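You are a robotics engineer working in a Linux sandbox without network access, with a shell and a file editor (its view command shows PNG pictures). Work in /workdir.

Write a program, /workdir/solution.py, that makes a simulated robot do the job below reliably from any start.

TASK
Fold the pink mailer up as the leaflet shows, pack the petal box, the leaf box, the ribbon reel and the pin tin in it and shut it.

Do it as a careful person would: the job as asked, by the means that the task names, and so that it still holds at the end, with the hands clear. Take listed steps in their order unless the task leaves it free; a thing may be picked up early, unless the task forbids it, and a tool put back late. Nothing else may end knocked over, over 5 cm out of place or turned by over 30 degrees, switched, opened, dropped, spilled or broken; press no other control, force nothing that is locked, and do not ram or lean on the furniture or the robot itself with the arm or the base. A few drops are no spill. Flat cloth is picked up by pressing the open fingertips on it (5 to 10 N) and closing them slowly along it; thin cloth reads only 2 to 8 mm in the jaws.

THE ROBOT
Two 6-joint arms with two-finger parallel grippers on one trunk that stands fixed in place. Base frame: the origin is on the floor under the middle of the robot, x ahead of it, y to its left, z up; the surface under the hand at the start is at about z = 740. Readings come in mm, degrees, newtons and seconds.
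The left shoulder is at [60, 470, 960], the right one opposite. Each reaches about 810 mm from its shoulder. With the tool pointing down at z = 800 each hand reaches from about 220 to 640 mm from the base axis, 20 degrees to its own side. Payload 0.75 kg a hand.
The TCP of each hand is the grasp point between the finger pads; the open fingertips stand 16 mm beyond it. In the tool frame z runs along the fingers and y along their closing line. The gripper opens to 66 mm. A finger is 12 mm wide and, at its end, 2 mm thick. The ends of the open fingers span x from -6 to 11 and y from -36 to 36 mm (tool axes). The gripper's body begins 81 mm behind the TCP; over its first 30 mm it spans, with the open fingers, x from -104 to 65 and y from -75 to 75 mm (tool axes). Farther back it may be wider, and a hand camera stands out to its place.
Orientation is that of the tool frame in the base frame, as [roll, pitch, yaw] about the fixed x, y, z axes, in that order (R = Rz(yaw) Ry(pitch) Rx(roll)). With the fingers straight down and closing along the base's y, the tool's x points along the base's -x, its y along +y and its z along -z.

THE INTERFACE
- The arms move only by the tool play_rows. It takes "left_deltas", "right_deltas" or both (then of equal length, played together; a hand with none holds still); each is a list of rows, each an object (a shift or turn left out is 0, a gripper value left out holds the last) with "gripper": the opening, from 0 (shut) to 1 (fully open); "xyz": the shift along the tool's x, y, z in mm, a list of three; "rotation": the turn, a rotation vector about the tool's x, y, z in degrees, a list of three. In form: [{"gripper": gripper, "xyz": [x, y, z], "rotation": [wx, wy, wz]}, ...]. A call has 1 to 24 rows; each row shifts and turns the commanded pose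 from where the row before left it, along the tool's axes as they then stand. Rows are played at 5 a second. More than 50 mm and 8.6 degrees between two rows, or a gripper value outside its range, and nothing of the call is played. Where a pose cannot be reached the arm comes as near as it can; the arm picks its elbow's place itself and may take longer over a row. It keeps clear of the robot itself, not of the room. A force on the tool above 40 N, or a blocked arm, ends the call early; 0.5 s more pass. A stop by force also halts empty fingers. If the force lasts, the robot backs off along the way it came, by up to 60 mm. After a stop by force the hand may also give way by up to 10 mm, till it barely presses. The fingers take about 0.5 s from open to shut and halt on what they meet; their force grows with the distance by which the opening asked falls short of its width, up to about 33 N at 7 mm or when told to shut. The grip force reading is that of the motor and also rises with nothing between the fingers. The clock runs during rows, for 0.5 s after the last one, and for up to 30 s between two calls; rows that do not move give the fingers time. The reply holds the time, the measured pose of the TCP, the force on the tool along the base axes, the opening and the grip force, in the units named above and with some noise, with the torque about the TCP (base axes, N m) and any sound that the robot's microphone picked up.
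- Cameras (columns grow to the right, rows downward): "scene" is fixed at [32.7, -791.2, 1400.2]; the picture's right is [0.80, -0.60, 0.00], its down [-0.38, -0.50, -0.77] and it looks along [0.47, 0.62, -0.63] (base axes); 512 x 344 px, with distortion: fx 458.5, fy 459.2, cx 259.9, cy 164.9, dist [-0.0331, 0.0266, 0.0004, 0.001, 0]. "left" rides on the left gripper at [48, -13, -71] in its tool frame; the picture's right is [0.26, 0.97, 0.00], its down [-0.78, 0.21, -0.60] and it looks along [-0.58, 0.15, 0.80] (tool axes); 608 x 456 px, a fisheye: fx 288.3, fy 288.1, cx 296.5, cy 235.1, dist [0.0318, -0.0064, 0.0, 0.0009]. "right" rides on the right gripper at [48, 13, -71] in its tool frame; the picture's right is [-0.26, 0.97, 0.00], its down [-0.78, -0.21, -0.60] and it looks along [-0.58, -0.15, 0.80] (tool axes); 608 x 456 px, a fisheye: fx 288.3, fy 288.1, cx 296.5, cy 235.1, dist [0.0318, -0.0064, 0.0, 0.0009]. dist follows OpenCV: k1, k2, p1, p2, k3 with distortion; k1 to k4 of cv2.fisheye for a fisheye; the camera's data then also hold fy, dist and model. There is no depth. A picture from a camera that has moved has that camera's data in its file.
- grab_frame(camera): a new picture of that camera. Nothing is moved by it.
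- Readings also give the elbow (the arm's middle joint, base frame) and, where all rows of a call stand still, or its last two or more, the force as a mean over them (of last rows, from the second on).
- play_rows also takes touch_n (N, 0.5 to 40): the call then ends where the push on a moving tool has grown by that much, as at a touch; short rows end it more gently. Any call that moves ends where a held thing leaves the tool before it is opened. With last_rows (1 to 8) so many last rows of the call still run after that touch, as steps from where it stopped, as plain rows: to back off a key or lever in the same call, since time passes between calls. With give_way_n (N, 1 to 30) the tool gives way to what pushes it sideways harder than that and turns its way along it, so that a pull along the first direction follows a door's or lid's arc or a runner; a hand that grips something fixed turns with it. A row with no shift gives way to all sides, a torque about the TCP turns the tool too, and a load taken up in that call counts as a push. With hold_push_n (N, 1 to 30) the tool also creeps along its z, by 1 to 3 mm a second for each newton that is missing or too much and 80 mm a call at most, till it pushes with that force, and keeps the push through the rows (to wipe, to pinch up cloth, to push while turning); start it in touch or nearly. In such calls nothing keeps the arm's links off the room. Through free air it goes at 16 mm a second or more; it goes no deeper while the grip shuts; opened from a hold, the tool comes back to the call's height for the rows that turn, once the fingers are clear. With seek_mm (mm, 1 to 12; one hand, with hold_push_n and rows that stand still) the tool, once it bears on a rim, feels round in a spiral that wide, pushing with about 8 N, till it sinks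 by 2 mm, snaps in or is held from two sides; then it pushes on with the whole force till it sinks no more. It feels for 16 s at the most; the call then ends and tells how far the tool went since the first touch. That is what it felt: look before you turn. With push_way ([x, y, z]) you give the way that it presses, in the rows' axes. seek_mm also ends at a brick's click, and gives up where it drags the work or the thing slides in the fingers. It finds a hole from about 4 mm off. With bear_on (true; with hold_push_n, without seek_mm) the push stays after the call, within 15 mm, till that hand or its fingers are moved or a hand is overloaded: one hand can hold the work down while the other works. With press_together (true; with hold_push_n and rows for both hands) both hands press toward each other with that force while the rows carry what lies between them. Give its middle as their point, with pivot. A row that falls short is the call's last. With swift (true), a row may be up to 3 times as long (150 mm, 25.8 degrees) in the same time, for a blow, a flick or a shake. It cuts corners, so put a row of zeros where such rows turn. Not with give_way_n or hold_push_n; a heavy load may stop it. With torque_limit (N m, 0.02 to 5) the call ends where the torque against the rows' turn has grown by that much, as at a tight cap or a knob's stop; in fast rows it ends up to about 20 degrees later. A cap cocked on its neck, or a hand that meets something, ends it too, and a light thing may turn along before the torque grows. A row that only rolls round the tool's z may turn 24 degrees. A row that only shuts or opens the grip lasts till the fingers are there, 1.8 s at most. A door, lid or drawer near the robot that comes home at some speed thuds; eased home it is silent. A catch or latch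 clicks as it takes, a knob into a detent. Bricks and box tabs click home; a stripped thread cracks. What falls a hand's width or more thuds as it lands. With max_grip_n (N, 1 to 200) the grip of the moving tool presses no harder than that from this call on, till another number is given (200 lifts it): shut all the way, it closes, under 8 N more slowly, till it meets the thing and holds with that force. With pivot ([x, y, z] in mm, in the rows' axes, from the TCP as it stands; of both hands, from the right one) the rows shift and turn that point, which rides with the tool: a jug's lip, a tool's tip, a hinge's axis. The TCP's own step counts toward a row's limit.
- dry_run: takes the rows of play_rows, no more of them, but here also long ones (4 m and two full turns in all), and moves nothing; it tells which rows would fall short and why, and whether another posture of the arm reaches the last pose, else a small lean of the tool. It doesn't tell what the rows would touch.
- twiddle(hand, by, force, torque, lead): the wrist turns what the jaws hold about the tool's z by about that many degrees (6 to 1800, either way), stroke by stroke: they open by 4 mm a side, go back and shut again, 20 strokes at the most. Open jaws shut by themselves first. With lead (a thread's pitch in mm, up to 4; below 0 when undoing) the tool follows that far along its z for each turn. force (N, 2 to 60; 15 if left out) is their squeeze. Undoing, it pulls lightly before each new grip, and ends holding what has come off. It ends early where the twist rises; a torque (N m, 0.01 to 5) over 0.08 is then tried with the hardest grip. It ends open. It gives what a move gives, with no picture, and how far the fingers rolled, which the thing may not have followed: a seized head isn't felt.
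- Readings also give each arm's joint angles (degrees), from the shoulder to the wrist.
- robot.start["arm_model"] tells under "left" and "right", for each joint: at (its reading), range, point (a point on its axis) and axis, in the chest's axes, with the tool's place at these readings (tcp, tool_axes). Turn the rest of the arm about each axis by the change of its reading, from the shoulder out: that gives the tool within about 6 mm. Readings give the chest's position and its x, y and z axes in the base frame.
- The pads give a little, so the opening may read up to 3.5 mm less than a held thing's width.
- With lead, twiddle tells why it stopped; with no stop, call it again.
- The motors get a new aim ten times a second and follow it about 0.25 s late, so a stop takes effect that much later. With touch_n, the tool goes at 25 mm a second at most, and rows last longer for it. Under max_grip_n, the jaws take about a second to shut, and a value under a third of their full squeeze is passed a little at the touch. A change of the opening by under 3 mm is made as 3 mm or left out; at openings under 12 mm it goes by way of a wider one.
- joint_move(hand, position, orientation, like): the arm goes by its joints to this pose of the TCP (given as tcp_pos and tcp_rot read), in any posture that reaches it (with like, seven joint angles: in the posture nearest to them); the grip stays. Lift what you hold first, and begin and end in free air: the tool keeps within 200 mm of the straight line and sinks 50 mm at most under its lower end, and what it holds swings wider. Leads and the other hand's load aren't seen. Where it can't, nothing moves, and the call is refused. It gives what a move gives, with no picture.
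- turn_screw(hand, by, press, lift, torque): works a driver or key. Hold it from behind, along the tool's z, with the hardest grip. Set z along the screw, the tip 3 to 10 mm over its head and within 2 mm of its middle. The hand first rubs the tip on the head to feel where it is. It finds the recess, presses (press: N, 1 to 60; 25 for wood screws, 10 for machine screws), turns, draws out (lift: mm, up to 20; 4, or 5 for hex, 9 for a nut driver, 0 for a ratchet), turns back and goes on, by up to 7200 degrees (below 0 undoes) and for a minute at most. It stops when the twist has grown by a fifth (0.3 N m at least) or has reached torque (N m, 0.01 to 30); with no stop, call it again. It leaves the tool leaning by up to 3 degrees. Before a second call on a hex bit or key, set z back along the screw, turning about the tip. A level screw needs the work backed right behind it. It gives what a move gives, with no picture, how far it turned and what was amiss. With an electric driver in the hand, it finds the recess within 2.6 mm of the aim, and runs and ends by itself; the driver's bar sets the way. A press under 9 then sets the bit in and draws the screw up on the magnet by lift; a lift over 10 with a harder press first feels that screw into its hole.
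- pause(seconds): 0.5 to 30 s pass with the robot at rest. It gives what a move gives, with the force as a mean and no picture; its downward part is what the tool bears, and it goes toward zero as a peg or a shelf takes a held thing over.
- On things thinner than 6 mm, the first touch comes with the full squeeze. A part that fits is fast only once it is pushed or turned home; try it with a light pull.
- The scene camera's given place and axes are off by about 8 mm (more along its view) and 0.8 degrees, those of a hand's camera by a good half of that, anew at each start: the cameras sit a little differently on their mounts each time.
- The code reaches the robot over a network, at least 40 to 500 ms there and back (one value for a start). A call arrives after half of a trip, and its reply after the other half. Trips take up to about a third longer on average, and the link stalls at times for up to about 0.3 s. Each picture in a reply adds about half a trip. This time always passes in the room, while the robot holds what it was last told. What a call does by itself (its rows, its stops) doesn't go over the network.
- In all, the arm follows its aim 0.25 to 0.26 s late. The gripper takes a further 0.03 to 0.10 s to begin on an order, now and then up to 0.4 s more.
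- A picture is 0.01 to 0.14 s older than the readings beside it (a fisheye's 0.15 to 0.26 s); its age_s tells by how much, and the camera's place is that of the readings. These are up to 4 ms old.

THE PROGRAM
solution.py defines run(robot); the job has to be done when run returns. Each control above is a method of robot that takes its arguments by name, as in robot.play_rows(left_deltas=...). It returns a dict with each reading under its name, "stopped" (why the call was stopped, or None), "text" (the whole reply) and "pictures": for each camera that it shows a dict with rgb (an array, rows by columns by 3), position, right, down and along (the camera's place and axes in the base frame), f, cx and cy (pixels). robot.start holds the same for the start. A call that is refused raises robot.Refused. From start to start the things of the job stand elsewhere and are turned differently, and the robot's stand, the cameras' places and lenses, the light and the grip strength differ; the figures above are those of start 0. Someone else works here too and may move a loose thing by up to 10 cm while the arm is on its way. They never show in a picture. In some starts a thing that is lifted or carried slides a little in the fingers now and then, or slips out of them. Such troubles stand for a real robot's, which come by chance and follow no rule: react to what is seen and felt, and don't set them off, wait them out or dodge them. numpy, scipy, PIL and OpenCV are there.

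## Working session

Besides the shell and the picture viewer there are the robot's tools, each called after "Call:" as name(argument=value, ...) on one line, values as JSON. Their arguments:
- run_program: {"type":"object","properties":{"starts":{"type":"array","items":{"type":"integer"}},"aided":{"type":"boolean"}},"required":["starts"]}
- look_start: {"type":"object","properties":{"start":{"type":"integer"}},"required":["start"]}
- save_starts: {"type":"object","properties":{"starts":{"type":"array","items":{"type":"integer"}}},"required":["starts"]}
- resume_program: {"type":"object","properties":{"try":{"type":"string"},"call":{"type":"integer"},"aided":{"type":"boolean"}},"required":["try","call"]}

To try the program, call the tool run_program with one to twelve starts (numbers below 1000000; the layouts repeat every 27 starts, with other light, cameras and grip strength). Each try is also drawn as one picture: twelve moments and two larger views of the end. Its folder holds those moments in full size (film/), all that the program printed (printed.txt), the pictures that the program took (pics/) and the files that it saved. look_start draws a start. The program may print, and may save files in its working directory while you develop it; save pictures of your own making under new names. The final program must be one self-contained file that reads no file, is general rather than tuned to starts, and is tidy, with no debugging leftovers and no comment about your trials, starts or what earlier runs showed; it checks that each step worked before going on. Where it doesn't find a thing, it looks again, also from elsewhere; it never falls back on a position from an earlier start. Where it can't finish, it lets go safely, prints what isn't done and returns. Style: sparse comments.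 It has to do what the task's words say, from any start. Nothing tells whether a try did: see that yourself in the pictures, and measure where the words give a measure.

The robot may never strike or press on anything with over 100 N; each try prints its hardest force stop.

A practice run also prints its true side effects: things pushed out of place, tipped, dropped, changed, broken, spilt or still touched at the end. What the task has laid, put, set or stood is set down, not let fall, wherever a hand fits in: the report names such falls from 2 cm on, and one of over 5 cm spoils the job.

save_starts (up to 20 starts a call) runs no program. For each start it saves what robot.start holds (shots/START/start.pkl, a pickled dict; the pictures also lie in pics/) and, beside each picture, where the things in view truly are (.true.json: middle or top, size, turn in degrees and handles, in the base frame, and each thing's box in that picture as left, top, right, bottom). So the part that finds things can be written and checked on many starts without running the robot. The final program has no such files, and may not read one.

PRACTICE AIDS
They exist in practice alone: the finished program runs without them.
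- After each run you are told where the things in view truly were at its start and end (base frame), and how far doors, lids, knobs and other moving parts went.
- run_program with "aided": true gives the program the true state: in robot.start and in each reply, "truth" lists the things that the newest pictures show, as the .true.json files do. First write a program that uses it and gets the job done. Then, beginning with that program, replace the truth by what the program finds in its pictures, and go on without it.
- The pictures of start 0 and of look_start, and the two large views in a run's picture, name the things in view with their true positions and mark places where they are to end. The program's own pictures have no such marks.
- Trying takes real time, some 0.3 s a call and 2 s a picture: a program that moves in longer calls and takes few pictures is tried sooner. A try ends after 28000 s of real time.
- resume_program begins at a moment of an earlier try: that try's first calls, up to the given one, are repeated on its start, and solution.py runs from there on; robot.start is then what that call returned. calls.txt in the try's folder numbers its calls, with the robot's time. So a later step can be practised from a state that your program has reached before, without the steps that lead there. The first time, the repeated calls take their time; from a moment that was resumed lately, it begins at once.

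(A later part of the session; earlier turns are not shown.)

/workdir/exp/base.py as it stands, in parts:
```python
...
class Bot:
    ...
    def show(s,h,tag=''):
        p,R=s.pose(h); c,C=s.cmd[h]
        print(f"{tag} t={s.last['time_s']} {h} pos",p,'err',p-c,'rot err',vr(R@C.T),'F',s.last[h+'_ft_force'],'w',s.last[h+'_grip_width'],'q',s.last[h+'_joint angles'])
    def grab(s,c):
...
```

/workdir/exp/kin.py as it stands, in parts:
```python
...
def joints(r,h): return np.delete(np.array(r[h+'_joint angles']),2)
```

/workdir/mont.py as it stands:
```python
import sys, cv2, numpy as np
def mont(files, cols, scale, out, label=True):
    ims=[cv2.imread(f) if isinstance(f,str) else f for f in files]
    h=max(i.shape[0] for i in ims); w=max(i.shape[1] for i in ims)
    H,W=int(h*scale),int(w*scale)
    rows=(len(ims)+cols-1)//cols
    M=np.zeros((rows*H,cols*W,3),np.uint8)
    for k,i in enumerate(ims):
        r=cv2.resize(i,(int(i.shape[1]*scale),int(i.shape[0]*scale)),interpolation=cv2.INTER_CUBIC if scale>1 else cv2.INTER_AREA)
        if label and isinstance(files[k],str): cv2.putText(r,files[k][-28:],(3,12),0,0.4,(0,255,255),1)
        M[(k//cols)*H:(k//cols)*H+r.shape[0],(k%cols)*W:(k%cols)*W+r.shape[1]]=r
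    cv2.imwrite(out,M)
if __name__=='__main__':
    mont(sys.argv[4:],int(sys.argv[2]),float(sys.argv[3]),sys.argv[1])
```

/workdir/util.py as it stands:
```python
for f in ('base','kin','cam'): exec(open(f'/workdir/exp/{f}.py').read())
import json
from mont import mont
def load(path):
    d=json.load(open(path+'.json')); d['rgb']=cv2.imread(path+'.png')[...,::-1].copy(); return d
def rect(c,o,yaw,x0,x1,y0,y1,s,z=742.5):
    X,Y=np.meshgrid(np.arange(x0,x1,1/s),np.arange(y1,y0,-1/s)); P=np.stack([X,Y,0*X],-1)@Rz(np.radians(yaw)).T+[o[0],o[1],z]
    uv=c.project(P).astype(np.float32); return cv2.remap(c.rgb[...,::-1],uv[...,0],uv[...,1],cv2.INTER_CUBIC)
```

```bash
cd /workdir; python3 - <<'EOF'
from util import *
log,pics,am,tr=pickle.load(open('runs/004_start15/log.pkl','rb'))
ims=[]
for k in (25,27,29):
    h,(cmd,r),pic=pics[k]; print(h,r[h+'_grip_width'])
    im=(255*(pic['rgb'][...,::-1]/255.)**0.5).astype(np.uint8); im=cv2.resize(im,None,fx=1.6,fy=1.6,interpolation=cv2.INTER_CUBIC)
    for x in range(0,608,50): cv2.line(im,(int(x*1.6),0),(int(x*1.6),10),(0,255,255)); cv2.putText(im,str(x),(int(x*1.6),22),0,.4,(0,255,255))
    for y in range(0,456,50): cv2.line(im,(0,int(y*1.6)),(10,int(y*1.6)),(0,255,255)); cv2.putText(im,str(y),(12,int(y*1.6)),0,.4,(0,255,255))
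    ims.append(im)
a=cv2.imread('runs/003_start15/pics/024_right.png')[200:400,240:460]; ims.append(cv2.resize((255*(a/255.)**0.6).astype(np.uint8),None,fx=3.6,fy=3.6,interpolation=cv2.INTER_CUBIC))
mont(ims,2,1,'v/a.png')
EOF
```

```text
right 0.0
right 32.9
right 66.1
```

View /workdir/v/a.png

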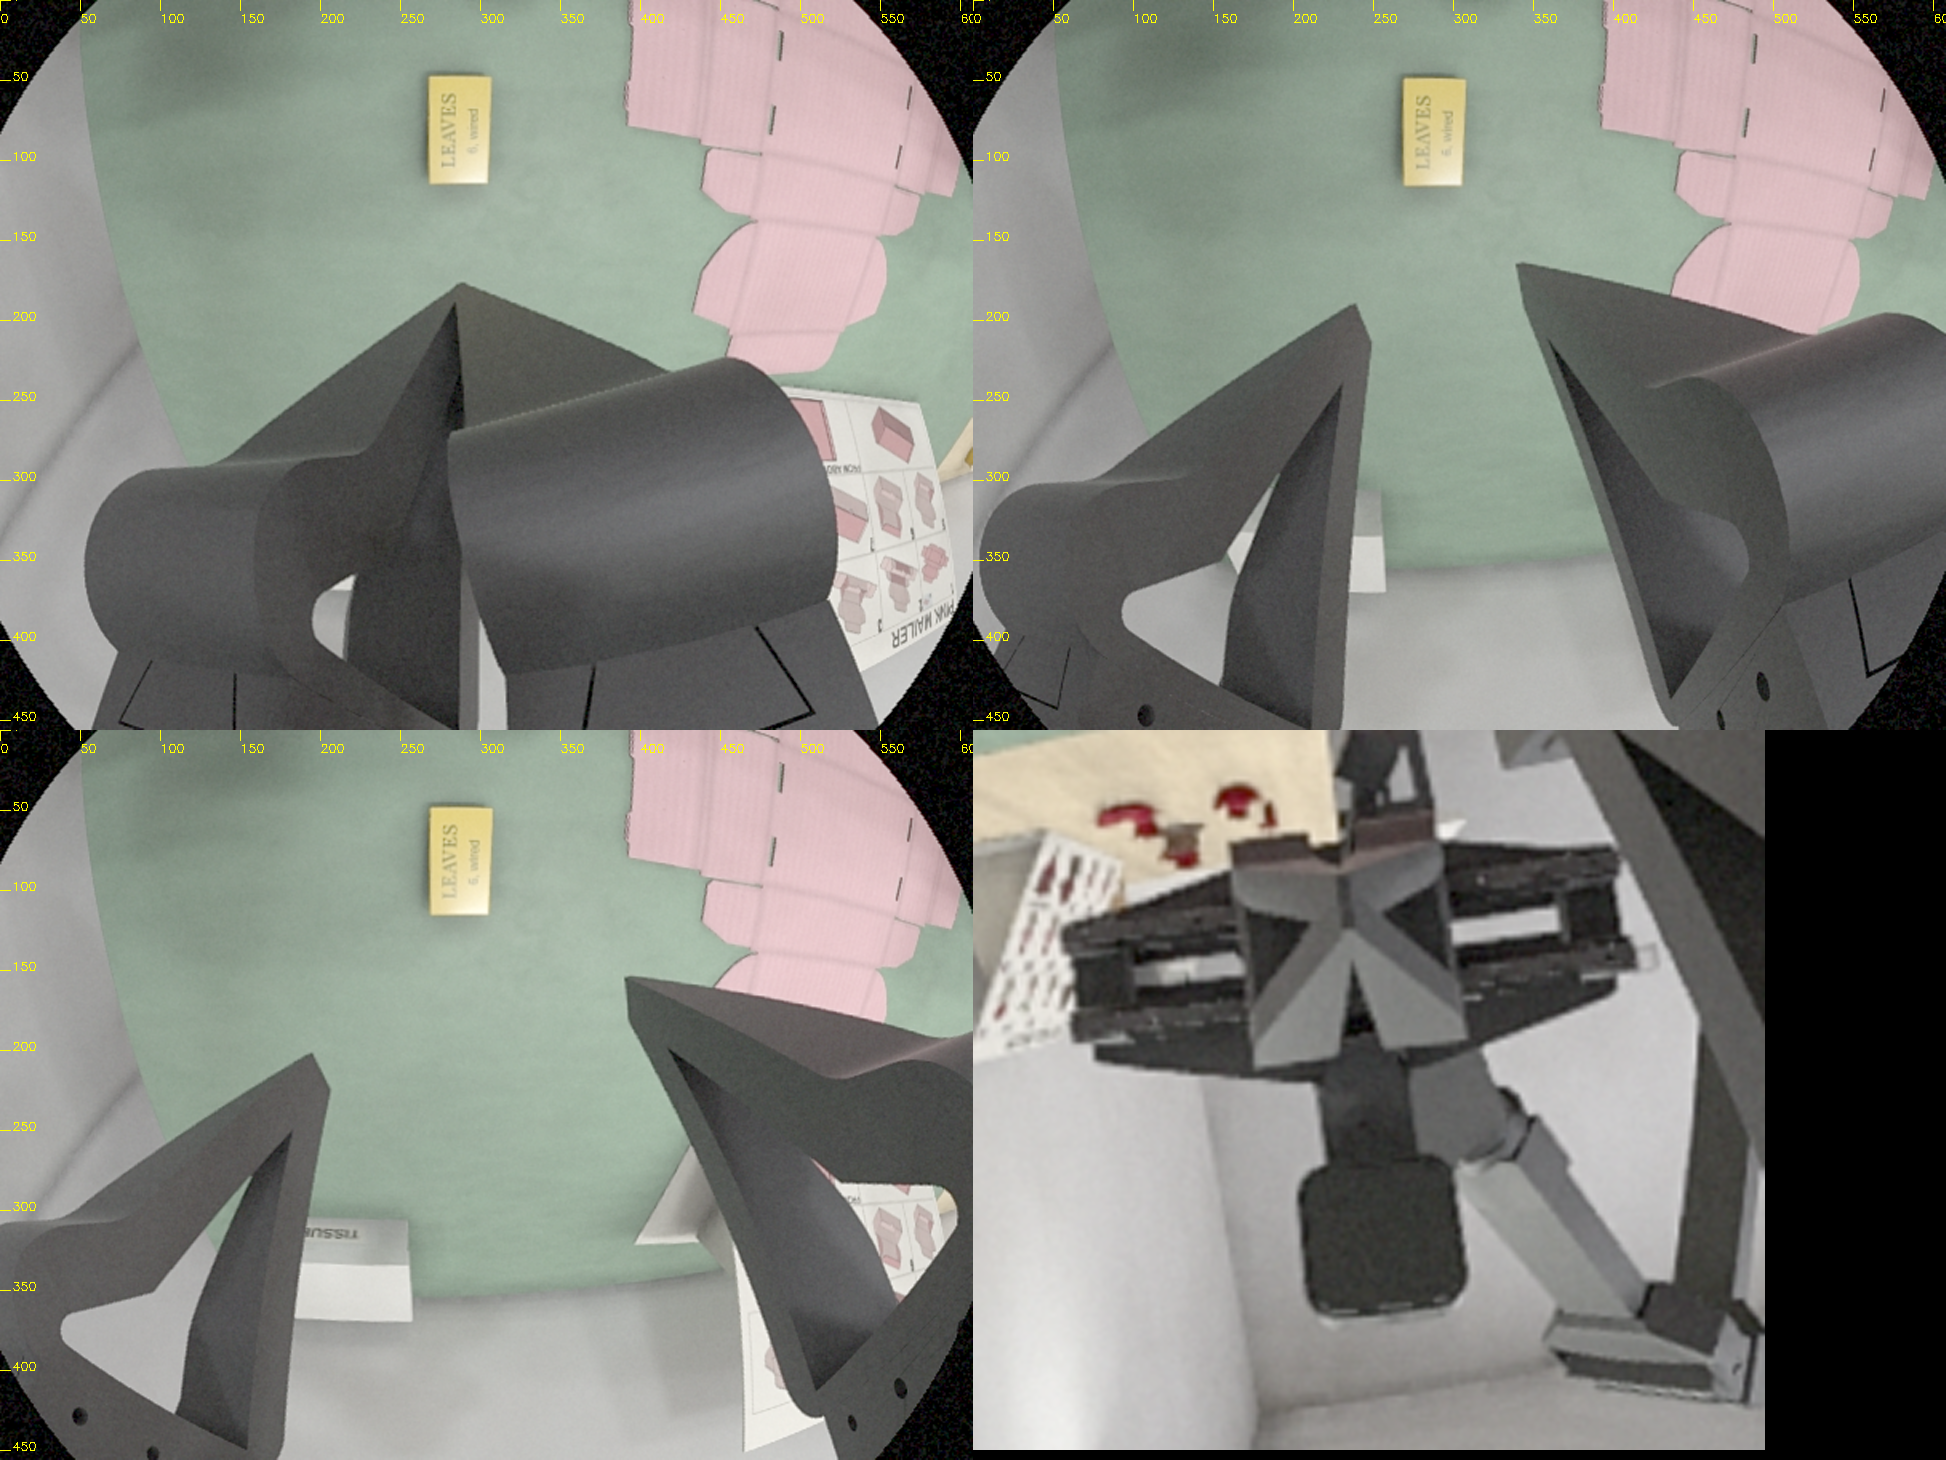

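```bash
cd /workdir; mkdir -p src; cat > src/a_math.py <<'EOF'
"""Folds the pink mailer, packs the four things in it and shuts it. Lengths in mm, angles in degrees."""
import cv2
import numpy as np
from scipy.ndimage import gaussian_filter1d, map_coordinates
from scipy.optimize import least_squares
from scipy.spatial.transform import Rotation

EX, EY, EZ = np.eye(3)
HANDS = ('left', 'right')
SIDE = {'left': 1.0, 'right': -1.0}
TABLE = 740.0


class Failed(Exception):
    pass


def vec(*v):
    return np.array(v, float)


def norm(v):
    return float(np.linalg.norm(v))


def unit(v):
    return np.asarray(v, float) / norm(v)


def sin(a):
    return np.sin(np.radians(a))


def cos(a):
    return np.cos(np.radians(a))


def wrap(a, period=360):
    return (a + period / 2) % period - period / 2


def heading(v):
    return float(np.degrees(np.arctan2(v[1], v[0])))


def rot_x(a):
    c, s = cos(a), sin(a)
    return np.array([[1, 0, 0], [0, c, -s], [0, s, c]])


def rot_y(a):
    c, s = cos(a), sin(a)
    return np.array([[c, 0, s], [0, 1, 0], [-s, 0, c]])


def rot_z(a):
    c, s = cos(a), sin(a)
    return np.array([[c, -s, 0], [s, c, 0], [0, 0, 1]])


def rot(v):
    return cv2.Rodrigues(np.radians(np.asarray(v, float)))[0]


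def rotvec(R):
    return Rotation.from_matrix(R).as_rotvec(degrees=True)


def frame(z, x=None, y=None):
    z = unit(z)
    y = unit(np.cross(z, x)) if y is None else unit(np.cross(z, np.cross(y, z)))
    return np.stack([np.cross(y, z), y, z], 1)


def blend(a, b, t):
    return a[0] + (b[0] - a[0]) * t, a[1] @ rot(rotvec(a[1].T @ b[1]) * t)


# ---------------------------------------------------------------- kinematics

UPPER = vec(59.55, 0, 300)
FOREARM, WRIST_TO_TCP = 300.0, 199.7
LOW = vec(-175, -104, 2, -175, -105, -175)
HIGH = vec(175, 70, 178, 175, 126, 175)
TOOL = rot_y(90)


def shoulder(hand):
    return vec(60, 470 * SIDE[hand], 960)


def chain(hand, q):
    m, base = -SIDE[hand], shoulder(hand)
    waist = rot_z(m * q[0])
    elbow = base + waist @ rot_y(q[1]) @ UPPER
    fore = waist @ rot_y(q[1] + q[2] - 90)
    wrist = elbow + fore[:, 0] * FOREARM
    rolled = fore @ rot_x(m * q[3])
    bent = rolled @ rot_y(q[4])
    R = bent @ rot_x(m * q[5]) @ TOOL
    axes = np.array([m * EZ, waist[:, 1], waist[:, 1], m * fore[:, 0], rolled[:, 1], m * bent[:, 0]])
    return wrist + R[:, 2] * WRIST_TO_TCP, R, axes, np.array([base, base, elbow, wrist, wrist, wrist])


def forward(hand, q):
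    return chain(hand, q)[:2]


def jacobian(hand, q, point=None):
    p, _, axes, points = chain(hand, q)
    return np.vstack([np.cross(axes, (p if point is None else point) - points).T, axes.T])


def inverse(hand, p, R, near=None):
    m, w = -SIDE[hand], p - R[:, 2] * WRIST_TO_TCP - shoulder(hand)
    upper, lean = norm(UPPER), heading(UPPER[[2, 0]])
    c = (w @ w - upper ** 2 - FOREARM ** 2) / (2 * upper * FOREARM)
    if abs(c) > 1:
        return None
    bend = np.degrees(np.arccos(c))
    lift = heading([w[2], norm(w[:2])]) - heading([upper + FOREARM * c, FOREARM * sin(bend)]) - lean
    M = (rot_z(heading(w)) @ rot_y(lift + bend + lean - 90)).T @ R @ TOOL.T
    q = vec(m * heading(w), lift, bend + lean, m * heading([-M[2, 0], M[1, 0]]),
            np.degrees(np.arccos(np.clip(M[0, 0], -1, 1))), m * heading([M[0, 2], M[0, 1]]))
    if near is None:
        return q
    both = [q, q * [1, 1, 1, 1, -1, 1] + [0, 0, 0, 180, 0, 180]]
    for s in both:
        s[[3, 5]] = near[[3, 5]] + wrap(s[[3, 5]] - near[[3, 5]])
    return min(both, key=lambda s: np.abs(s - near)[3:].sum())


# ---------------------------------------------------------------- cameras

class Camera:
    def __init__(self, picture):
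        self.rgb = np.ascontiguousarray(picture['rgb'][..., :3])
        self.p = np.array(picture['position'], float)
        u, _, v = np.linalg.svd(np.stack([picture['right'], picture['down'], picture['along']], 1))
        self.R = u @ v
        self.f = vec(picture['f'], picture.get('fy', picture['f']))
        self.c = vec(picture['cx'], picture['cy'])
        self.k = np.array(picture.get('dist', [0] * 5), float)
        self.fisheye = picture.get('model') == 'fisheye'
        self.size = vec(self.rgb.shape[1], self.rgb.shape[0])

    def project(self, points):
        X, k = (points - self.p) @ self.R, self.k
        r = np.hypot(X[..., 0], X[..., 1]) + 1e-9
        if self.fisheye:
            t = np.arctan2(r, X[..., 2])
            u = np.minimum(t * t, 2.5)
            return X[..., :2] * (t * (1 + u * (k[0] + u * (k[1] + u * (k[2] + u * k[3])))) / r)[..., None] * self.f + self.c
        z = np.maximum(X[..., 2], r * 0.7)
        x, y = X[..., 0] / z, X[..., 1] / z
        u = x * x + y * y
        g = 1 + u * (k[0] + u * (k[1] + u * k[4]))
        return np.stack([x * g + 2 * k[2] * x * y + k[3] * (u + 2 * x * x),
                         y * g + k[2] * (u + 2 * y * y) + 2 * k[3] * x * y], -1) * self.f + self.c

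    def ray(self, pixels):
        d, k = (np.asarray(pixels, float) - self.c) / self.f, self.k
        t = r = np.linalg.norm(d, axis=-1) + 1e-9
        for _ in range(8):
            u = t * t
            t = r / (1 + u * (k[0] + u * (k[1] + u * (k[2] + u * k[3] if self.fisheye else k[4]))))
        a = t if self.fisheye else np.arctan(t)
        return np.concatenate([d * (np.sin(a) / r)[..., None], np.cos(a)[..., None]], -1) @ self.R.T

    def on_plane(self, pixels, z):
        d = self.ray(pixels)
        return self.p + d * ((z - self.p[2]) / np.minimum(d[..., 2], -1e-3))[..., None]
EOF
cat > util.py <<'EOF'
import glob, json, pickle, sys, time
for f in sorted(glob.glob('/workdir/src/[a-y]_*.py')): exec(compile(open(f).read(),f,'exec'))
from mont import mont
np.set_printoptions(precision=1, suppress=True, linewidth=200)
def load(path):
    d=json.load(open(path+'.json')); d['rgb']=cv2.imread(path+'.png')[...,::-1].copy(); return d
def rpy(r): return Rotation.from_euler('xyz', r, degrees=True).as_matrix()
def truth(s):
    th={}
    for c in ['scene','left','right']:
        for t in json.load(open(f'/workdir/shots/{s}/pics/000_{c}.true.json'))['things']: th[t['name']]=t
    return th
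EOF
python3 - <<'EOF'
from util import *
# start-pose statistics: reading vs. model, camera mounts, start postures
E=[]
for s in range(27):
    d=pickle.load(open(f'shots/{s}/start.pkl','rb'))
    for h in HANDS:
        q=np.delete(d['arm_model'][h]['at'],2); p,R=forward(h,q); pm,Rm=vec(*d[h+'_tcp_pos']),rpy(d[h+'_tcp_rot']); c=Camera(d['pictures'][h])
        E.append(np.r_[(p-pm)*[1,SIDE[h],1],rotvec(R@Rm.T)])
        if s<6: print(s,h,pm,d[h+'_tcp_rot'],q,Rm.T@(c.p-pm),rotvec(Rm.T@c.R),c.f,c.c,c.size, d['chest position'])
np.set_printoptions(precision=2); print(np.mean(E,0),np.std(E,0))
EOF
```

```text
0 left [343.2  80.9 989.1] [179.0, -0.8, 179.7] [53.9 26.3 66.4  0.1 88.7 53.6] [ 47.7 -12.1 -70.7] [-31.2 -24.   72.4] [288.3 288.1] [296.5 235.1] [608. 456.] [0.2, 0.1, 959.8]
0 right [ 425.8 -377.  1032.6] [-179.6, -1.1, -179.9] [14.3  4.4 89.8 -0.1 87.  14.1] [ 48.5  12.4 -72. ] [-25.7 -33.3 100.8] [288.3 288.1] [296.5 235.1] [608. 456.] [0.2, 0.1, 959.8]
1 left [393.7 258.4 968.4] [179.3, -1.1, 179.9] [32.4  9.8 95.1  0.  76.4 32.2] [ 48.5 -12.8 -71. ] [-31.2 -24.   72.4] [288.3 288.1] [296.5 235.1] [608. 456.] [0.0, 0.2, 960.0]
1 right [349.8 -23.2 965. ] [-178.8, -0.8, -179.6] [57.  39.8 47.8  0.1 93.9 56.5] [ 47.8  12.6 -71.7] [-25.7 -33.4 100.7] [288.3 288.1] [296.5 235.1] [608. 456.] [0.0, 0.2, 960.0]
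2 left [ 340.9   92.5 1020.7] [179.0, -0.8, 179.8] [53.3 23.8 64.4  0.1 93.2 53.1] [ 47.5 -12.3 -70.8] [-31.2 -23.9  72.4] [288.3 288.1] [296.5 235.1] [608. 456.] [0.1, -0.2, 959.9]
2 right [ 360.9 -210.1  994.9] [-179.2, -0.9, -179.8] [40.8  9.1 90.9 -0.  81.2 40.6] [ 48.5  12.5 -71.7] [-25.7 -33.4 100.8] [288.3 288.1] [296.5 235.1] [608. 456.] [0.1, -0.2, 959.9]
3 left [ 320.   151.8 1057.9] [178.9, -0.8, 179.8] [50.8 11.1 76.1 -0.  94.2 50.5] [ 47.4 -12.4 -70.7] [-31.1 -24.   72.4] [288.3 288.1] [296.5 235.1] [608. 456.] [0.0, 0.1, 960.2]
3 right [ 427.2 -236.6  989.6] [-179.4, -1.1, -179.8] [32.4 16.6 81.3  0.1 83.4 32.1] [ 48.1  12.9 -71.8] [-25.7 -33.4 100.8] [288.3 288.1] [296.5 235.1] [608. 456.] [0.0, 0.1, 960.2]
4 left [391.7 143.3 975.2] [179.1, -1.0, 179.8] [44.5 23.1 74.1  0.1 84.1 44.3] [ 47.5 -12.4 -70.6] [-31.2 -24.1  72.4] [288.3 288.1] [296.5 235.1] [608. 456.] [-0.0, -0.1, 960.2]
4 right [ 374.8 -181.3  982.7] [-179.2, -0.9, -179.7] [42.5 15.1 84.8  0.1 81.3 42.1] [ 48.4  12.5 -71.6] [-25.7 -33.3 100.8] [288.3 288.1] [296.5 235.1] [608. 456.] [-0.0, -0.1, 960.2]
5 left [ 285.7   41.8 1064.4] [178.9, -0.6, 179.8] [ 62.2  28.8  47.7   0.  104.7  61.9] [ 48.7 -12.7 -70.9] [-31.2 -23.9  72.5] [288.3 288.1] [296.5 235.1] [608. 456.] [-0.1, -0.0, 959.9]
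5 right [ 363.5 -204.7 1015.8] [-179.4, -0.9, -179.7] [41.1  9.5 86.3  0.1 85.3 40.7] [ 47.9  12.8 -71.9] [-25.7 -33.3 100.8] [288.3 288.1] [296.5 235.1] [608. 456.] [-0.1, -0.0, 959.9]
[-0.08 -0.01  0.06 -0.01  0.05  0.  ] [0.11 0.11 0.11 0.03 0.03 0.05]
```

```bash
cd /workdir; cat > src/b_arms.py <<'EOF'


# ---------------------------------------------------------------- arms

TIP = vec(2.5, 0, 16)
OPEN = 66.0
STIFFNESS = vec(43, 265, 227, 10, 37, 10.4)
FRICTION = vec(0.33, 0.5, 0.47, 0.35, 0.25, 0.5)


def read_pose(reply, hand):
    return vec(*reply[hand + '_tcp_pos']), Rotation.from_euler('xyz', reply[hand + '_tcp_rot'], degrees=True).as_matrix()


class Arm:
    """One arm. Its poses are those of the point between the fingertips, corrected by the calibration."""

    def __init__(self, hand, start):
        self.hand, self.side = hand, SIDE[hand]
        self.offset = np.zeros(6)
        self.read(start)
        camera = Camera(start['pictures'][hand])
        p, R = self.reading
        self.mount = R.T @ (camera.p - p), R.T @ camera.R
        self.bias = np.zeros(6)
        self.grip = self.width
        self.anchor(self.reading)

    def read(self, reply):
        self.reading = read_pose(reply, self.hand)
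        rough = np.delete(np.array(reply[self.hand + '_joint angles'], float), 2)
        p, R = forward(self.hand, rough)
        J = jacobian(self.hand, rough) * np.r_[[np.pi / 180] * 3, 1, 1, 1][:, None]
        weight = vec(10, 10, 10, 25, 25, 25)
        miss = np.r_[self.reading[0] - p, rotvec(self.reading[1] @ R.T)]
        A = J * weight[:, None]
        self.q = rough + np.linalg.solve(A.T @ A + np.eye(6) * 25 ** 2, A.T @ (miss * weight))
        self.width = reply[self.hand + '_grip_width']
        self.force = vec(*reply[self.hand + '_ft_force'])

    def anchor(self, pose):
        self.command = pose
        q = inverse(self.hand, *pose, self.q)
        self.aim = self.q.copy() if q is None else q - self.bias
        self.lag = np.zeros(6)
        self.push = np.zeros(3)
        self.trim = np.zeros(6)

    def pose_at(self, q):
        p, R = forward(self.hand, q + self.offset)
        return p + R @ TIP, R

    def pose(self):
        return self.pose_at(self.q)

    def target(self):
        return self.pose_at(self.aim)

    def joints_for(self, p, R, near=None):
        q = inverse(self.hand, p - R @ TIP, R, None if near is None else near + self.offset)
        if q is None:
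            return None
        q = q - self.offset
        return q if (q > LOW + 3).all() and (q < HIGH - 3).all() and q[2] > 22 else None

    def place_camera(self, camera, q):
        p, R = forward(self.hand, q + self.offset)
        camera.p, camera.R = p + R @ self.mount[0], R @ self.mount[1]

    def row(self, q, grip, push):
        """The row that takes the arm to joints q, ahead of them by the joints' friction and by the push asked."""
        self.lag = np.clip(self.lag + (q - self.aim) / 0.12, -1, 1)
        self.aim, self.push = q, push
        torque = jacobian(self.hand, q, self.pose_at(q)[0])[:3].T @ push / 1000
        p, R = forward(self.hand, q + self.bias + self.trim + FRICTION * self.lag + np.degrees(torque / STIFFNESS))
        p0, R0 = self.command
        self.command = p, R
        row = {'xyz': (R0.T @ (p - p0)).tolist(), 'rotation': rotvec(R0.T @ R).tolist()}
        if abs(grip - self.grip) > 0.01:
            row['gripper'] = float(np.clip(grip / OPEN, 0, 1))
        self.grip = grip
        return row

    def line(self, poses, speed=100, grip=None, push=None):
        """Steps of 0.2 s along straight lines through the poses."""
        steps, q, a = [], self.aim, self.target()
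        for b in poses:
            b = np.asarray(b[0], float), a[1] if b[1] is None else b[1]
            n = max(norm(b[0] - a[0]) / (0.2 * speed), norm(rotvec(a[1].T @ b[1])) / min(6.5, 1.5 + 0.05 * speed))
            n, t = max(1, int(np.ceil(n - 0.01))), 0.0
            while t < 1 - 1e-6:
                dt = min(1 / n, 1 - t)
                while True:
                    new = self.joints_for(*blend(a, b, t + dt), q)
                    if new is None:
                        raise Failed(f'the {self.hand} arm cannot reach {np.round(b[0])}')
                    if np.abs(new - q).max() < 11 or dt < 0.02 / n:
                        break
                    dt /= 2
                q, t = new, t + dt
                steps.append(q)
            a = b
        return self.dress(steps, grip, push)

    def swing(self, goal, speed=150, grip=None):
        """Steps along a straight line in the joints."""
        path = [self.pose_at(self.aim + (goal - self.aim) * t) for t in np.linspace(0, 1, 13)]
        n = max(max(norm(b[0] - a[0]) / (0.2 * speed), norm(rotvec(a[1].T @ b[1])) / 6.5) for a, b in zip(path, path[1:]))
        n = max(1, int(np.ceil(max(n * 12, np.abs(goal - self.aim).max() / 10))))
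        return self.dress([self.aim + (goal - self.aim) * (i + 1) / n for i in range(n)], grip, None)

    def dress(self, steps, grip, push):
        push = self.push if push is None else np.asarray(push, float)
        return [(q, self.grip if grip is None else grip, self.push + (push - self.push) * (i + 1) / len(steps))
                for i, q in enumerate(steps)]

    def stay(self, n=1, grip=None, push=None):
        return self.dress([self.aim] * n, grip, push)


class Body:
    """Both arms and the cameras."""

    def __init__(self, robot):
        self.robot = robot
        self.arms = {hand: Arm(hand, robot.start) for hand in HANDS}
        self.left, self.right = self.arms['left'], self.arms['right']
        self.reply = robot.start

    def take(self, reply):
        self.reply = reply
        for arm in self.arms.values():
            arm.read(reply)

    def jump(self, arm, q):
        p, R = forward(arm.hand, q + arm.bias)
        angles = Rotation.from_matrix(R).as_euler('xyz', degrees=True)
        self.take(self.robot.joint_move(hand=arm.hand, position=p.tolist(), orientation=angles.tolist(),
                                        like=np.insert(q, 2, 0).tolist()))
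        arm.anchor((p, R))

    def play(self, plans, **options):
        """Plays the arms' steps together. False if the robot ended the move early."""
        n = max(len(steps) for steps in plans.values())
        for first in range(0, n, 24):
            rows = {arm.hand + '_deltas': [arm.row(*steps[min(i, len(steps) - 1)]) for i in range(first, min(first + 24, n))]
                    for arm, steps in plans.items()}
            self.take(self.robot.play_rows(**rows, **options))
            if self.reply['stopped'] or any('short' in key for key in self.reply):
                print('STOP', self.reply['stopped'], [(k, v) for k, v in self.reply.items() if 'short' in k])
                for arm in plans:
                    arm.anchor(arm.reading)
                return False
        return True

    def move(self, arm, p, R=None, speed=100, grip=None, push=None):
        return self.play({arm: arm.line([(p, R)], speed, grip, push)})

    def settle(self, *arms, within=1.2, tries=4):
        """Works off what the joints' friction has left of the way to the target."""
        for _ in range(tries):
            plans = {}
            for arm in arms:
                if norm(arm.pose()[0] - arm.target()[0]) < within:
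                    continue
                miss = arm.aim - arm.q
                lever = np.linalg.norm(jacobian(arm.hand, arm.q)[:3], axis=0) * np.pi / 180
                off = np.abs(miss) * np.maximum(lever, 1) > 0.4 * within
                way = np.sign(miss)
                onward = off & (arm.lag * way > 0.9)
                arm.trim = np.where(onward, arm.trim + 0.8 * miss, np.where(off, 0.0, arm.trim))
                arm.lag = np.where(off, way, arm.lag)
                plans[arm] = arm.stay(2)
            if not plans:
                break
            self.play(plans)

    def picture(self, name):
        camera = Camera(self.robot.grab_frame(camera=name)['pictures'][name])
        if name in self.arms:
            camera.arm, camera.q = self.arms[name], self.arms[name].q.copy()
            camera.arm.place_camera(camera, camera.q)
        return camera
EOF
cat > src/c_model.py <<'EOF'


# ---------------------------------------------------------------- the mailer

# The mailer's frame: origin in the middle of the floor, x to the right, y toward the lid, z up.
CARD = 2.8
HALF_L, HALF_W, EAR_X, WALL_H, LID_L, WING_X = 88.3, 54.5, 85.0, 52.8, 105.4, 77.3


def mirrored(points):
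    return [(-x, y) for x, y in reversed(points)]


def make_panels():
    """Name: parent, a point and the axis of its crease, outline on the flat blank, cut edges."""
    notch = [(10.3 * cos(a), -107.7 + 10.3 * sin(a)) for a in (180, 135, 90, 45, 0)]
    flap = [(72.6, 212.7), (72.6, 240), (70.1, 249), (63, 256.9), (52, 260.5)]
    slots = [edge for x in (-81.8, 81.8) for y in (-28.6, 28.6) for edge in (
        [(x - 2.2, y - 10.5), (x - 2.2, y + 10.5)], [(x + 2.2, y + 10.5), (x + 2.2, y - 10.5)],
        [(x + 1.5, y - 11.4), (x - 1.5, y - 11.4)], [(x - 1.5, y + 11.4), (x + 1.5, y + 11.4)])]
    rim = [(-85, -107.7)] + notch + [(85, -107.7)]
    panels = {
        'floor': (None, None, None, [(-88.3, -54.5), (88.3, -54.5), (88.3, 54.5), (-88.3, 54.5)], slots),
        'front': ('floor', (0, -54.5), -EX, rim + [(85, -54.5), (-85, -54.5)], [rim]),
        'back': ('floor', (0, 54.5), EX, [(-85, 54.5), (85, 54.5), (85, 107.3), (-85, 107.3)], []),
        'lid': ('back', (0, 107.3), EX, [(-77.3, 107.3), (77.3, 107.3), (77.3, 212.7), (-77.3, 212.7)], []),
        'flap': ('lid', (0, 212.7), EX, flap + mirrored(flap), [flap + mirrored(flap)])}
    ear = [(85, 58), (131, 58), (135.5, 62), (135.5, 89.5), (110, 104), (85, 105.4)]
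    front_ear = [(x, -y) for x, y in reversed(ear)]
    wing = [(77.3, 108.5), (84, 111), (91.6, 115), (100.1, 122.4), (110, 135), (121, 154), (121.1, 191.5), (77.3, 206.7)]
    outer = [(88.3, -56), (141.4, -56), (141.4, 56), (88.3, 56)]
    inner = [(148.1, -51.7), (199.4, -48.9), (199.4, 48.9), (148.1, 51.7)]
    for name, parent, x, outline, cuts in (
            ('front ear', 'front', 85, front_ear, [front_ear]),
            ('back ear', 'back', 85, ear, [ear]),
            ('wing', 'lid', 77.3, wing, [wing[1:]]),
            ('outer', 'floor', 88.3, outer, [outer[:2], outer[2:]]),
            ('top', 'outer', 141.4, [(141.4, -52), (148.1, -51.7), (148.1, 51.7), (141.4, 52)], []),
            ('inner', 'top', 148.1, inner, [inner[:2] + [(199.4, -41)], [(199.4, -15), (199.4, 15)], [(199.4, 41)] + inner[2:]])):
        own = parent in ('outer', 'top')
        panels['right ' + name] = ('right ' * own + parent, (x, 0), -EY, outline, cuts)
        panels['left ' + name] = ('left ' * own + parent, (-x, 0), EY, mirrored(outline), [mirrored(c) for c in cuts])
    return panels


def edge_samples(cuts, spacing=4.0):
    points, normals = [], []
    for cut in cuts:
        for a, b in zip(np.array(cut[:-1], float), np.array(cut[1:], float)):
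            n, t = max(1, int(norm(b - a) / spacing)), unit(b - a)
            points += [np.r_[a + (b - a) * (i + 0.5) / n, 0] for i in range(n)]
            normals += [vec(t[1], -t[0], 0)] * n
    return np.reshape(points, (-1, 3)), np.reshape(normals, (-1, 3))


PANELS = make_panels()
CREASES = [name for name in PANELS if name != 'floor']
EDGES = {name: edge_samples(panel[4]) for name, panel in PANELS.items()}
FLAT_POINTS, FLAT_NORMALS = (np.concatenate([e[i] for e in EDGES.values()]) for i in (0, 1))


class Mailer:
    def __init__(self, x, y, yaw):
        self.state = dict.fromkeys(CREASES, 0.0)
        self.state.update(x=x, y=y, yaw=yaw)

    def frames(self, **changes):
        """For each panel, the turn and shift that take it from the flat blank to where it is."""
        s = {**self.state, **changes}
        out = {'floor': (rot_z(s['yaw']), vec(s['x'], s['y'], TABLE + CARD / 2))}
        for name in CREASES:
            parent, point, axis = PANELS[name][:3]
            R, p = out[parent]
            turn, point = rot(axis * s[name]), vec(*point, 0)
            out[name] = R @ turn, p + R @ (point - turn @ point)
        return out

    @property
    def R(self):
        return rot_z(self.state['yaw'])

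    def at(self, x, y, z=0.0):
        """The world's point for a point in the mailer's frame; z counts from the table."""
        return self.R @ vec(x, y, z) + vec(self.state['x'], self.state['y'], TABLE)

    def local(self, p):
        return (p - self.at(0, 0)) @ self.R


# ---------------------------------------------------------------- edges in pictures

def prepare(camera):
    if hasattr(camera, 'pink'):
        return
    rgb = camera.rgb.astype(np.float32)
    camera.light = rgb.sum(-1)
    camera.pink = np.maximum(rgb[..., 0] - rgb[..., 1], 0)
    dark = (cv2.blur(camera.light, (3, 3)) < 130).astype(np.uint8)
    camera.hidden = cv2.dilate(cv2.erode(dark, np.ones((13, 13))), np.ones((19, 19)))


def find_edges(camera, points, tangents, normals, reach):
    """Searches across each projected edge point for the place where pink ends."""
    prepare(camera)
    uv = camera.project(points)
    t = camera.project(points + tangents) - uv
    n = np.stack([t[:, 1], -t[:, 0]], 1) / (np.linalg.norm(t, axis=1)[:, None] + 1e-9)
    n *= np.sign(((camera.project(points + normals) - uv) * n).sum(1))[:, None]
    s = np.arange(-reach - 4, reach + 4.01, 0.5)
    grid = (uv[:, None] + n[:, None] * s[None, :, None]).transpose(2, 0, 1)[::-1]
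    pink, light = (map_coordinates(image, grid, order=1) for image in (camera.pink, camera.light))
    drop = -gaussian_filter1d(pink, 1.5, axis=1, order=1)
    k = (drop * np.exp(-0.5 * (s / (0.9 * reach)) ** 2))[:, 6:-6].argmax(1) + 6
    i = np.arange(len(points))
    before, peak, after = drop[i, k - 1], drop[i, k], drop[i, k + 1]
    found = uv + n * (s[k] + 0.5 * np.clip((before - after) / (2 * (before - 2 * peak + after) - 1e-9), -1, 1))[:, None]
    ok = (pink[i, k - 5] > 0.06 * light[i, k - 5]) & (peak > 1.5) & (peak >= np.maximum(before, after))
    ok &= np.minimum(pink[i, k + 2], pink[i, k + 5]) < 0.55 * pink[i, k - 5]
    ok &= (found > 4).all(1) & (found < camera.size - 5).all(1)
    ok &= map_coordinates(camera.hidden, found.T[::-1], order=0, cval=1) == 0
    return found, n, ok


def flat_edges(state):
    R = rot_z(state[2])
    normals = FLAT_NORMALS @ R.T
    return FLAT_POINTS @ R.T + vec(state[0], state[1], TABLE + CARD), np.cross(EZ, normals), normals


def solve(residuals, x, prior, spread, scale, rounds=4):
    """Robust least squares with a Gaussian prior; gives the solution, its residuals and its covariance."""
    x = x.copy()
    for _ in range(rounds):
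        r = residuals(x)
        J = np.stack([(residuals(x + 0.02 * e) - r) / 0.02 for e in np.eye(len(x))], 1)
        step = np.zeros(len(x))
        for _ in range(3):
            w = 1 / (scale ** 2 + (r + J @ step) ** 2)
            H = J.T @ (J * w[:, None]) + np.diag(spread ** -2.0)
            step = -np.linalg.solve(H, J.T @ (w * r) + (x - prior) / spread ** 2)
        x += step
        if np.abs(step).max() < 0.3:
            break
    return x, residuals(x), np.linalg.inv(H)
EOF
cat > src/d_calib.py <<'EOF'


# ---------------------------------------------------------------- finding the blank, calibrating the arms

def pink_mask(rgb):
    r, g, b = cv2.blur(rgb.astype(np.float32), (3, 3)).transpose(2, 0, 1)
    light = r + g + b
    return (r - g > 0.055 * light) & (g > 0.45 * r) & (b > 0.82 * g) & (light > 130)


def green_mask(rgb):
    r, g, b = cv2.blur(rgb.astype(np.float32), (3, 3)).transpose(2, 0, 1)
    return (g - r > 0.02 * (r + g + b)) & (g > b)


def top_view(camera, image, xs, ys, z=TABLE):
    X, Y = np.meshgrid(xs, ys, indexing='ij')
    uv = camera.project(np.stack([X, Y, np.full_like(X, z)], -1)).astype(np.float32)
    return cv2.remap(image, uv[..., 0], uv[..., 1], cv2.INTER_LINEAR)


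def match_blank(cameras, yaws, middle, reach, cell=5.0):
    """The place and turn at which the flat blank best covers pink and leaves the table green."""
    half = int(300 / cell)
    xs, ys = (c + cell * np.arange(-half - int(reach / cell), half + int(reach / cell) + 1) for c in middle[:2])
    evidence = sum(top_view(c, pink_mask(c.rgb).astype(np.float32) - green_mask(c.rgb), xs, ys) for c in cameras)
    best = (-np.inf,)
    for yaw in yaws:
        shape = np.zeros((2 * half + 1, 2 * half + 1), np.uint8)
        for panel in PANELS.values():
            corners = np.array(panel[3]) @ rot_z(yaw)[:2, :2].T / cell + half
            cv2.fillPoly(shape, [np.round(corners[:, ::-1] * 16).astype(np.int32)], 1, shift=4)
        shape = 2.0 * shape - cv2.dilate(shape, np.ones((9, 9)))
        _, score, _, (j, i) = cv2.minMaxLoc(cv2.matchTemplate(evidence, shape.astype(np.float32), cv2.TM_CCORR))
        best = max(best, (score * cell ** 2, xs[i + half], ys[j + half], float(yaw)))
    return best[0], vec(*best[1:])


def align_camera(camera, blank):
    """Finds the flat blank's edges in one picture by moving the camera freely until they fit."""
    _, seen = match_blank([camera], blank[2] + np.arange(-18, 19, 2), blank, 60, 4.0)
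    turn = rot_z(blank[2] - seen[2])
    p = turn @ (camera.p - vec(*seen[:2], 0)) + vec(*blank[:2], 0)
    R, x = turn @ camera.R, np.zeros(6)
    camera.p, camera.R = p, R
    points, tangents, normals = flat_edges(blank)
    for reach in (30, 20, 12, 8, 5, 3):
        found, n, ok = find_edges(camera, points, tangents, normals, reach)

        def residuals(x):
            camera.p, camera.R = p + x[:3], rot(x[3:]) @ R
            return ((camera.project(points[ok]) - found[ok]) * n[ok]).sum(1)

        if ok.sum() < 50:
            return False
        x, r, _ = solve(residuals, x, np.zeros(6), vec(15, 15, 15, 4, 4, 4), reach / 6)
    good = np.abs(r) < 1
    keep = np.flatnonzero(ok)[good]
    camera.matches = keep, found[keep], n[keep]
    return good.mean() > 0.8 and good.sum() > 60


def fit_arms(arms, cameras, blank, mounts):
    """Joint offsets, camera mounts and the blank's place from the edges found in all pictures."""
    def residuals(x):
        for arm, mount, own in zip(arms, mounts, (x[3:15], x[15:])):
            arm.offset = own[:6].copy()
            arm.mount = mount[0] + own[6:9], rot(own[9:]) @ mount[1]
        points, out = flat_edges(x[:3])[0], []
        for camera in cameras:
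            camera.arm.place_camera(camera, camera.q)
            keep, found, n = camera.matches
            out.append(((camera.project(points[keep]) - found) * n).sum(1) / 6)
        return np.concatenate(out)

    prior = np.r_[blank, np.zeros(24)]
    spread = np.r_[30, 30, 5, [1, 1, 1, 3, 3, 6, 4, 4, 6, 0.6, 0.6, 0.6] * 2]
    x = prior
    for scale in (3, 0.6, 0.2):
        x, r, _ = solve(residuals, x, prior, spread, scale, 6)
    return x[:3], float(np.median(np.abs(r)) * 6)
EOF
python3 - <<'EOF'
from util import *
for s in (15,17):
    log,pics,am,tr=pickle.load(open(f'runs/004_start{s}/log.pkl','rb'))
    st=pickle.load(open(f'shots/{s}/start.pkl','rb')); arms={h:Arm(h,st) for h in HANDS}
    t=time.time(); cams=[Camera(st['pictures'][c]) for c in ('scene',)]
    sc,blank=match_blank(cams,range(-180,180,4),(350,0),200); print(sc,blank,time.time()-t,truth(s)['pink mailer'])
    C=[]
    for h,(cmd,r),pic in pics[:20]:
        c=Camera(pic); arms[h].read(r); c.arm=arms[h]; c.q=arms[h].q; ok=align_camera(c,blank); print(ok,end=' ')
        if ok: C.append(c)
    print(time.time()-t)
    np.set_printoptions(precision=2)
    m=[a.mount for a in arms.values()]
    print(fit_arms(list(arms.values()),C,blank,m),time.time()-t)
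    for a,mm in zip(arms.values(),m): print(a.offset,a.mount[0]-mm[0],rotvec(a.mount[1]@mm[1].T))
EOF
```

```text
118181.6162109375 [320. -30. -88.] 0.16362905502319336 {'name': 'pink mailer', 'centre': [304.0, -33.0, 741.0], 'size': [176.0, 109.0, 3.0], 'yaw': -86.0, 'tilt': 0, 'foot_top_z': [740.0, 743.0], 'box': [300, -64, 507, 104]}
True True True True True True True True True True True True True True True True True True True True 1.4201059341430664
(array([305.03, -33.29, -86.9 ]), 0.2524180261145647) 1.7808284759521484
[ 0.79 -0.1   0.06 -1.19 -1.    2.83] [ 4.28 -1.61 -3.52] [-0.12  0.03 -0.02]
[-1.09 -0.41  0.16  2.4   0.71 -2.79] [-3.28 -0.81  4.53] [-0.48  0.19 -0.03]
124138.0126953125 [310.  75. -88.] 0.15118002891540527 {'name': 'pink mailer', 'centre': [313.0, 48.0, 741.0], 'size': [176.0, 109.0, 3.0], 'yaw': -88.0, 'tilt': 0, 'foot_top_z': [740.0, 743.0], 'box': [350, 40, 492, 170]}
True False True True True True True True True True True True True True True True True True True True 1.3675167560577393
(array([315.73,  48.98, -88.65]), 0.288514885246019) 1.7069933414459229
[-0.4  -0.52  1.07  1.57 -2.23  9.28] [ 1.36  5.65 -2.36] [-0.1  -0.4  -0.21]
[-1.43  0.01 -0.64  3.1   1.54  2.44] [ 0.4  -1.35  9.99] [-0.16  0.2   0.05]
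```

```bash
cd /workdir; cat > exp/dev.py <<'EOF'


# ---- development harness
import pickle, base64, zlib
np.set_printoptions(precision=1, suppress=True, linewidth=200)
class Counted:
    def __init__(s, robot, n=0):
        s._r=robot; s.n=n; s.start=robot.start; s.Refused=robot.Refused; s.truth={}; s.note(robot.start); s.log=[]
    def note(s, r):
        for t in r.get('truth') or []: s.truth[t['name'].replace('pink mailer ','')]=t
    def __getattr__(s, name):
        if name.startswith('_'): raise AttributeError(name)
        def call(**kw):
            r=getattr(s._r,name)(**kw); s.n+=1; s.note(r)
            extra={k:v for k,v in r.items() if not k.startswith(('left','right','chest')) and k not in ('stopped','text','time_s','truth','pictures','taken')}
            if extra: print('   [%d]'%s.n, extra)
            return r
        return call
SHORT={'front wall':'F','back wall':'B','lid':'L','tuck flap':'T'}
for _s in HANDS:
    for _k,_v in {'front ear':'fe','back ear':'be','outer wall':'o','wall top':'t','inner wall':'i','lid wing':'w'}.items(): SHORT[_s+' '+_k]=_s[0].upper()+_v
def tline(body):
    T=body.robot.truth; now={t['name'].replace('pink mailer ','') for t in body.reply.get('truth') or []}
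    m=T.get('pink mailer')
    return ('' if m is None else f"M{m['centre']} {m['yaw']} t{m['tilt']} ")+' '.join(f"{v}={T[k]['now']:.0f}" for k,v in SHORT.items() if k in now and abs(T[k]['now'])>0.6)
def show(body, arm, tag='', m=None):
    p,R=arm.pose(); t,Rt=arm.target()
    f=(lambda v:v) if m is None else (lambda v:v@m.R)
    print(f"[{body.robot.n}] {tag} {arm.hand[0]} p",p if m is None else m.local(p),'e',f(p-t),'F',f(arm.force),'w',arm.width,'|',tline(body))
def save(name, body, *rest):
    r=body.robot; reply=body.reply; body.robot=None; body.reply=None
    pickle.dump((r.n,r.truth,body,rest),open(f'ck_{name}.pkl','wb')); body.robot=r; body.reply=reply; print('checkpoint',name,'call',r.n)
class _U(pickle.Unpickler):
    def find_class(s, mod, name):
        return globals()[name] if name in ('Body','Arm','Mailer','Job','Camera','Thing') else super().find_class(mod,name)
def restore(robot):
    import io
    n,truth,body,rest=_U(io.BytesIO(zlib.decompress(base64.b64decode(CK)))).load()
    body.robot=Counted(robot,n); body.robot.truth={**truth,**body.robot.truth}; body.reply=robot.start
    if 'left_tcp_pos' in robot.start: body.take(robot.start)
    return (body,)+tuple(rest)
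import sys as _sys, types as _types
_m=_sys.modules.setdefault(Body.__module__,_types.ModuleType(Body.__module__))
for _c in ('Body','Arm','Mailer','Job','Camera','Thing'):
    if _c in globals(): setattr(_m,_c,globals()[_c])
EOF
cat > build.py <<'EOF'
import sys, glob, base64, zlib, os
src=''.join(open(f).read() for f in sorted(glob.glob('/workdir/src/[a-y]_*.py')))
if len(sys.argv)>1:
    src+=open('/workdir/exp/dev.py').read()
    for a in sys.argv[1:]:
        if a.endswith('.pkl'): src+='\nCK=%r\n'%base64.b64encode(zlib.compress(open(a,'rb').read())).decode()
        else: src+='\n'+open(a).read()
else: src+=open('/workdir/src/z_run.py').read()
compile(src,'solution.py','exec'); open('/workdir/solution.py','w').write(src)
EOF
cat > exp/cal.py <<'EOF'
DOWN=frame(-EZ,x=-EX)
def calibrate(body):
    arms=[body.left,body.right]
    for a in arms: body.jump(a,a.joints_for(vec(300,380*a.side,980),DOWN))
    sc,blank=match_blank([body.picture('scene')],range(-180,180,4),(350,0),200)
    C=[]
    for a in arms:
        s=a.side; y=blank[1]*0.5
        for p,z,x in [([380,30*s,880],[0.2,-0.3*s,-1],[-1,0,0]),([330,0,850],[0.2,-0.3*s,-1],[-1,s,0]),([320,20*s,815],[0.0,-0.7*s,-1],[0,s,0]),([300,50*s,830],[0,0,-1],[1,s,0]),([290,50*s,830],[-0.25,0,-1],[-1,0,0]),
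                      ([330,120*s,810],[0,0.1*s,-1],[-1,-0.6*s,0]),([370,80*s,830],[0.6,0,-1],[-1,0,0])]:
            q=a.joints_for(vec(*p)+y*EY,frame(z,x=x))
            if q is None: print('skip',p); continue
            body.play({a:a.swing(q,200)+a.stay(1)}); print(a.hand,q,'miss',a.aim-a.q)
            c=body.picture(a.hand)
            if align_camera(c,blank): C.append(c)
        body.play({a:a.swing(a.joints_for(vec(300,380*a.side,940),DOWN),200)})
    mounts=[a.mount for a in arms]
    blank,res=fit_arms(arms,C,blank,mounts); print('blank',blank,res,len(C),[(a.offset,a.mount[0]-m[0]) for a,m in zip(arms,mounts)])
    return Mailer(*blank)
EOF
cat > exp/e3.py <<'EOF'
def run(robot):
    body=Body(Counted(robot)); m=calibrate(body); L,R=body.left,body.right
    body.play({a:a.stay(1) for a in (L,R)})
    save('cal',body,m)
    pics=[]
    body.play({L:L.swing(L.joints_for(vec(400,90,900),frame([0.3,-0.5,-1],x=[-1,0,0])),grip=0)})
    body.play({R:R.swing(R.joints_for(vec(400,-70,950),frame([0.0,1,-0.9],x=[0,-1,-1])))})
    q0=L.aim.copy()
    for g,rolls in ((0,(-120,-75,-30,15,60,105,150)),(66,(150,60,15,-30))):
        for q6 in rolls:
            body.play({L:L.swing(np.r_[q0[:5],q6],grip=g)+L.stay(3)}); c=body.picture('right'); c.arm=None
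            pics.append((c.rgb,c.p,c.R,forward('left',L.q+L.offset),L.width))
    pickle.dump(pics,open('grip.pkl','wb'))
    body.play({L:L.swing(L.joints_for(vec(300,380,940),DOWN))})
    D=frame([0.0,0.3,-1],x=[-1,0,0]); p=m.at(0,0,20)
    body.play({R:R.swing(R.joints_for(p+[0,0,60],D),grip=0)})
    for d in ([0,0,0],[10,0,0],[0,0,0],[0,10,0],[0,0,0],[0,0,10],[0,0,0],[3,0,0],[3,3,0],[3,3,-3]):
        body.move(R,p+d,D,speed=40); show(body,R,'moved',m); n=body.robot.n; body.settle(R); show(body,R,f'  settled {body.robot.n-n}',m)
    for z in (8,5,3,1):
        body.move(R,m.at(0,0,z),D,speed=20); show(body,R,f'z{z}',m)
    for f in ([0,0,-2],[0,0,-5],[0,0,-10],[0,0,-15],[3,0,-15],[-3,0,-15],[0,3,-15],[0,-3,-15],[0,0,-5]):
        body.play({R:R.stay(2,push=f)+R.stay(4,push=f)[-1:]*4}); show(body,R,f'push{f}'); print('      dq',R.aim-R.q, 'cmd-meas',R.command[0]-R.reading[0])
        if f[2]==-15 and f[0]==f[1]==0: body.picture('right')
    body.move(R,m.at(0,0,40),D,push=[0,0,0])
EOF
python3 build.py exp/cal.py exp/e3.py
```

```text
(no output)
```

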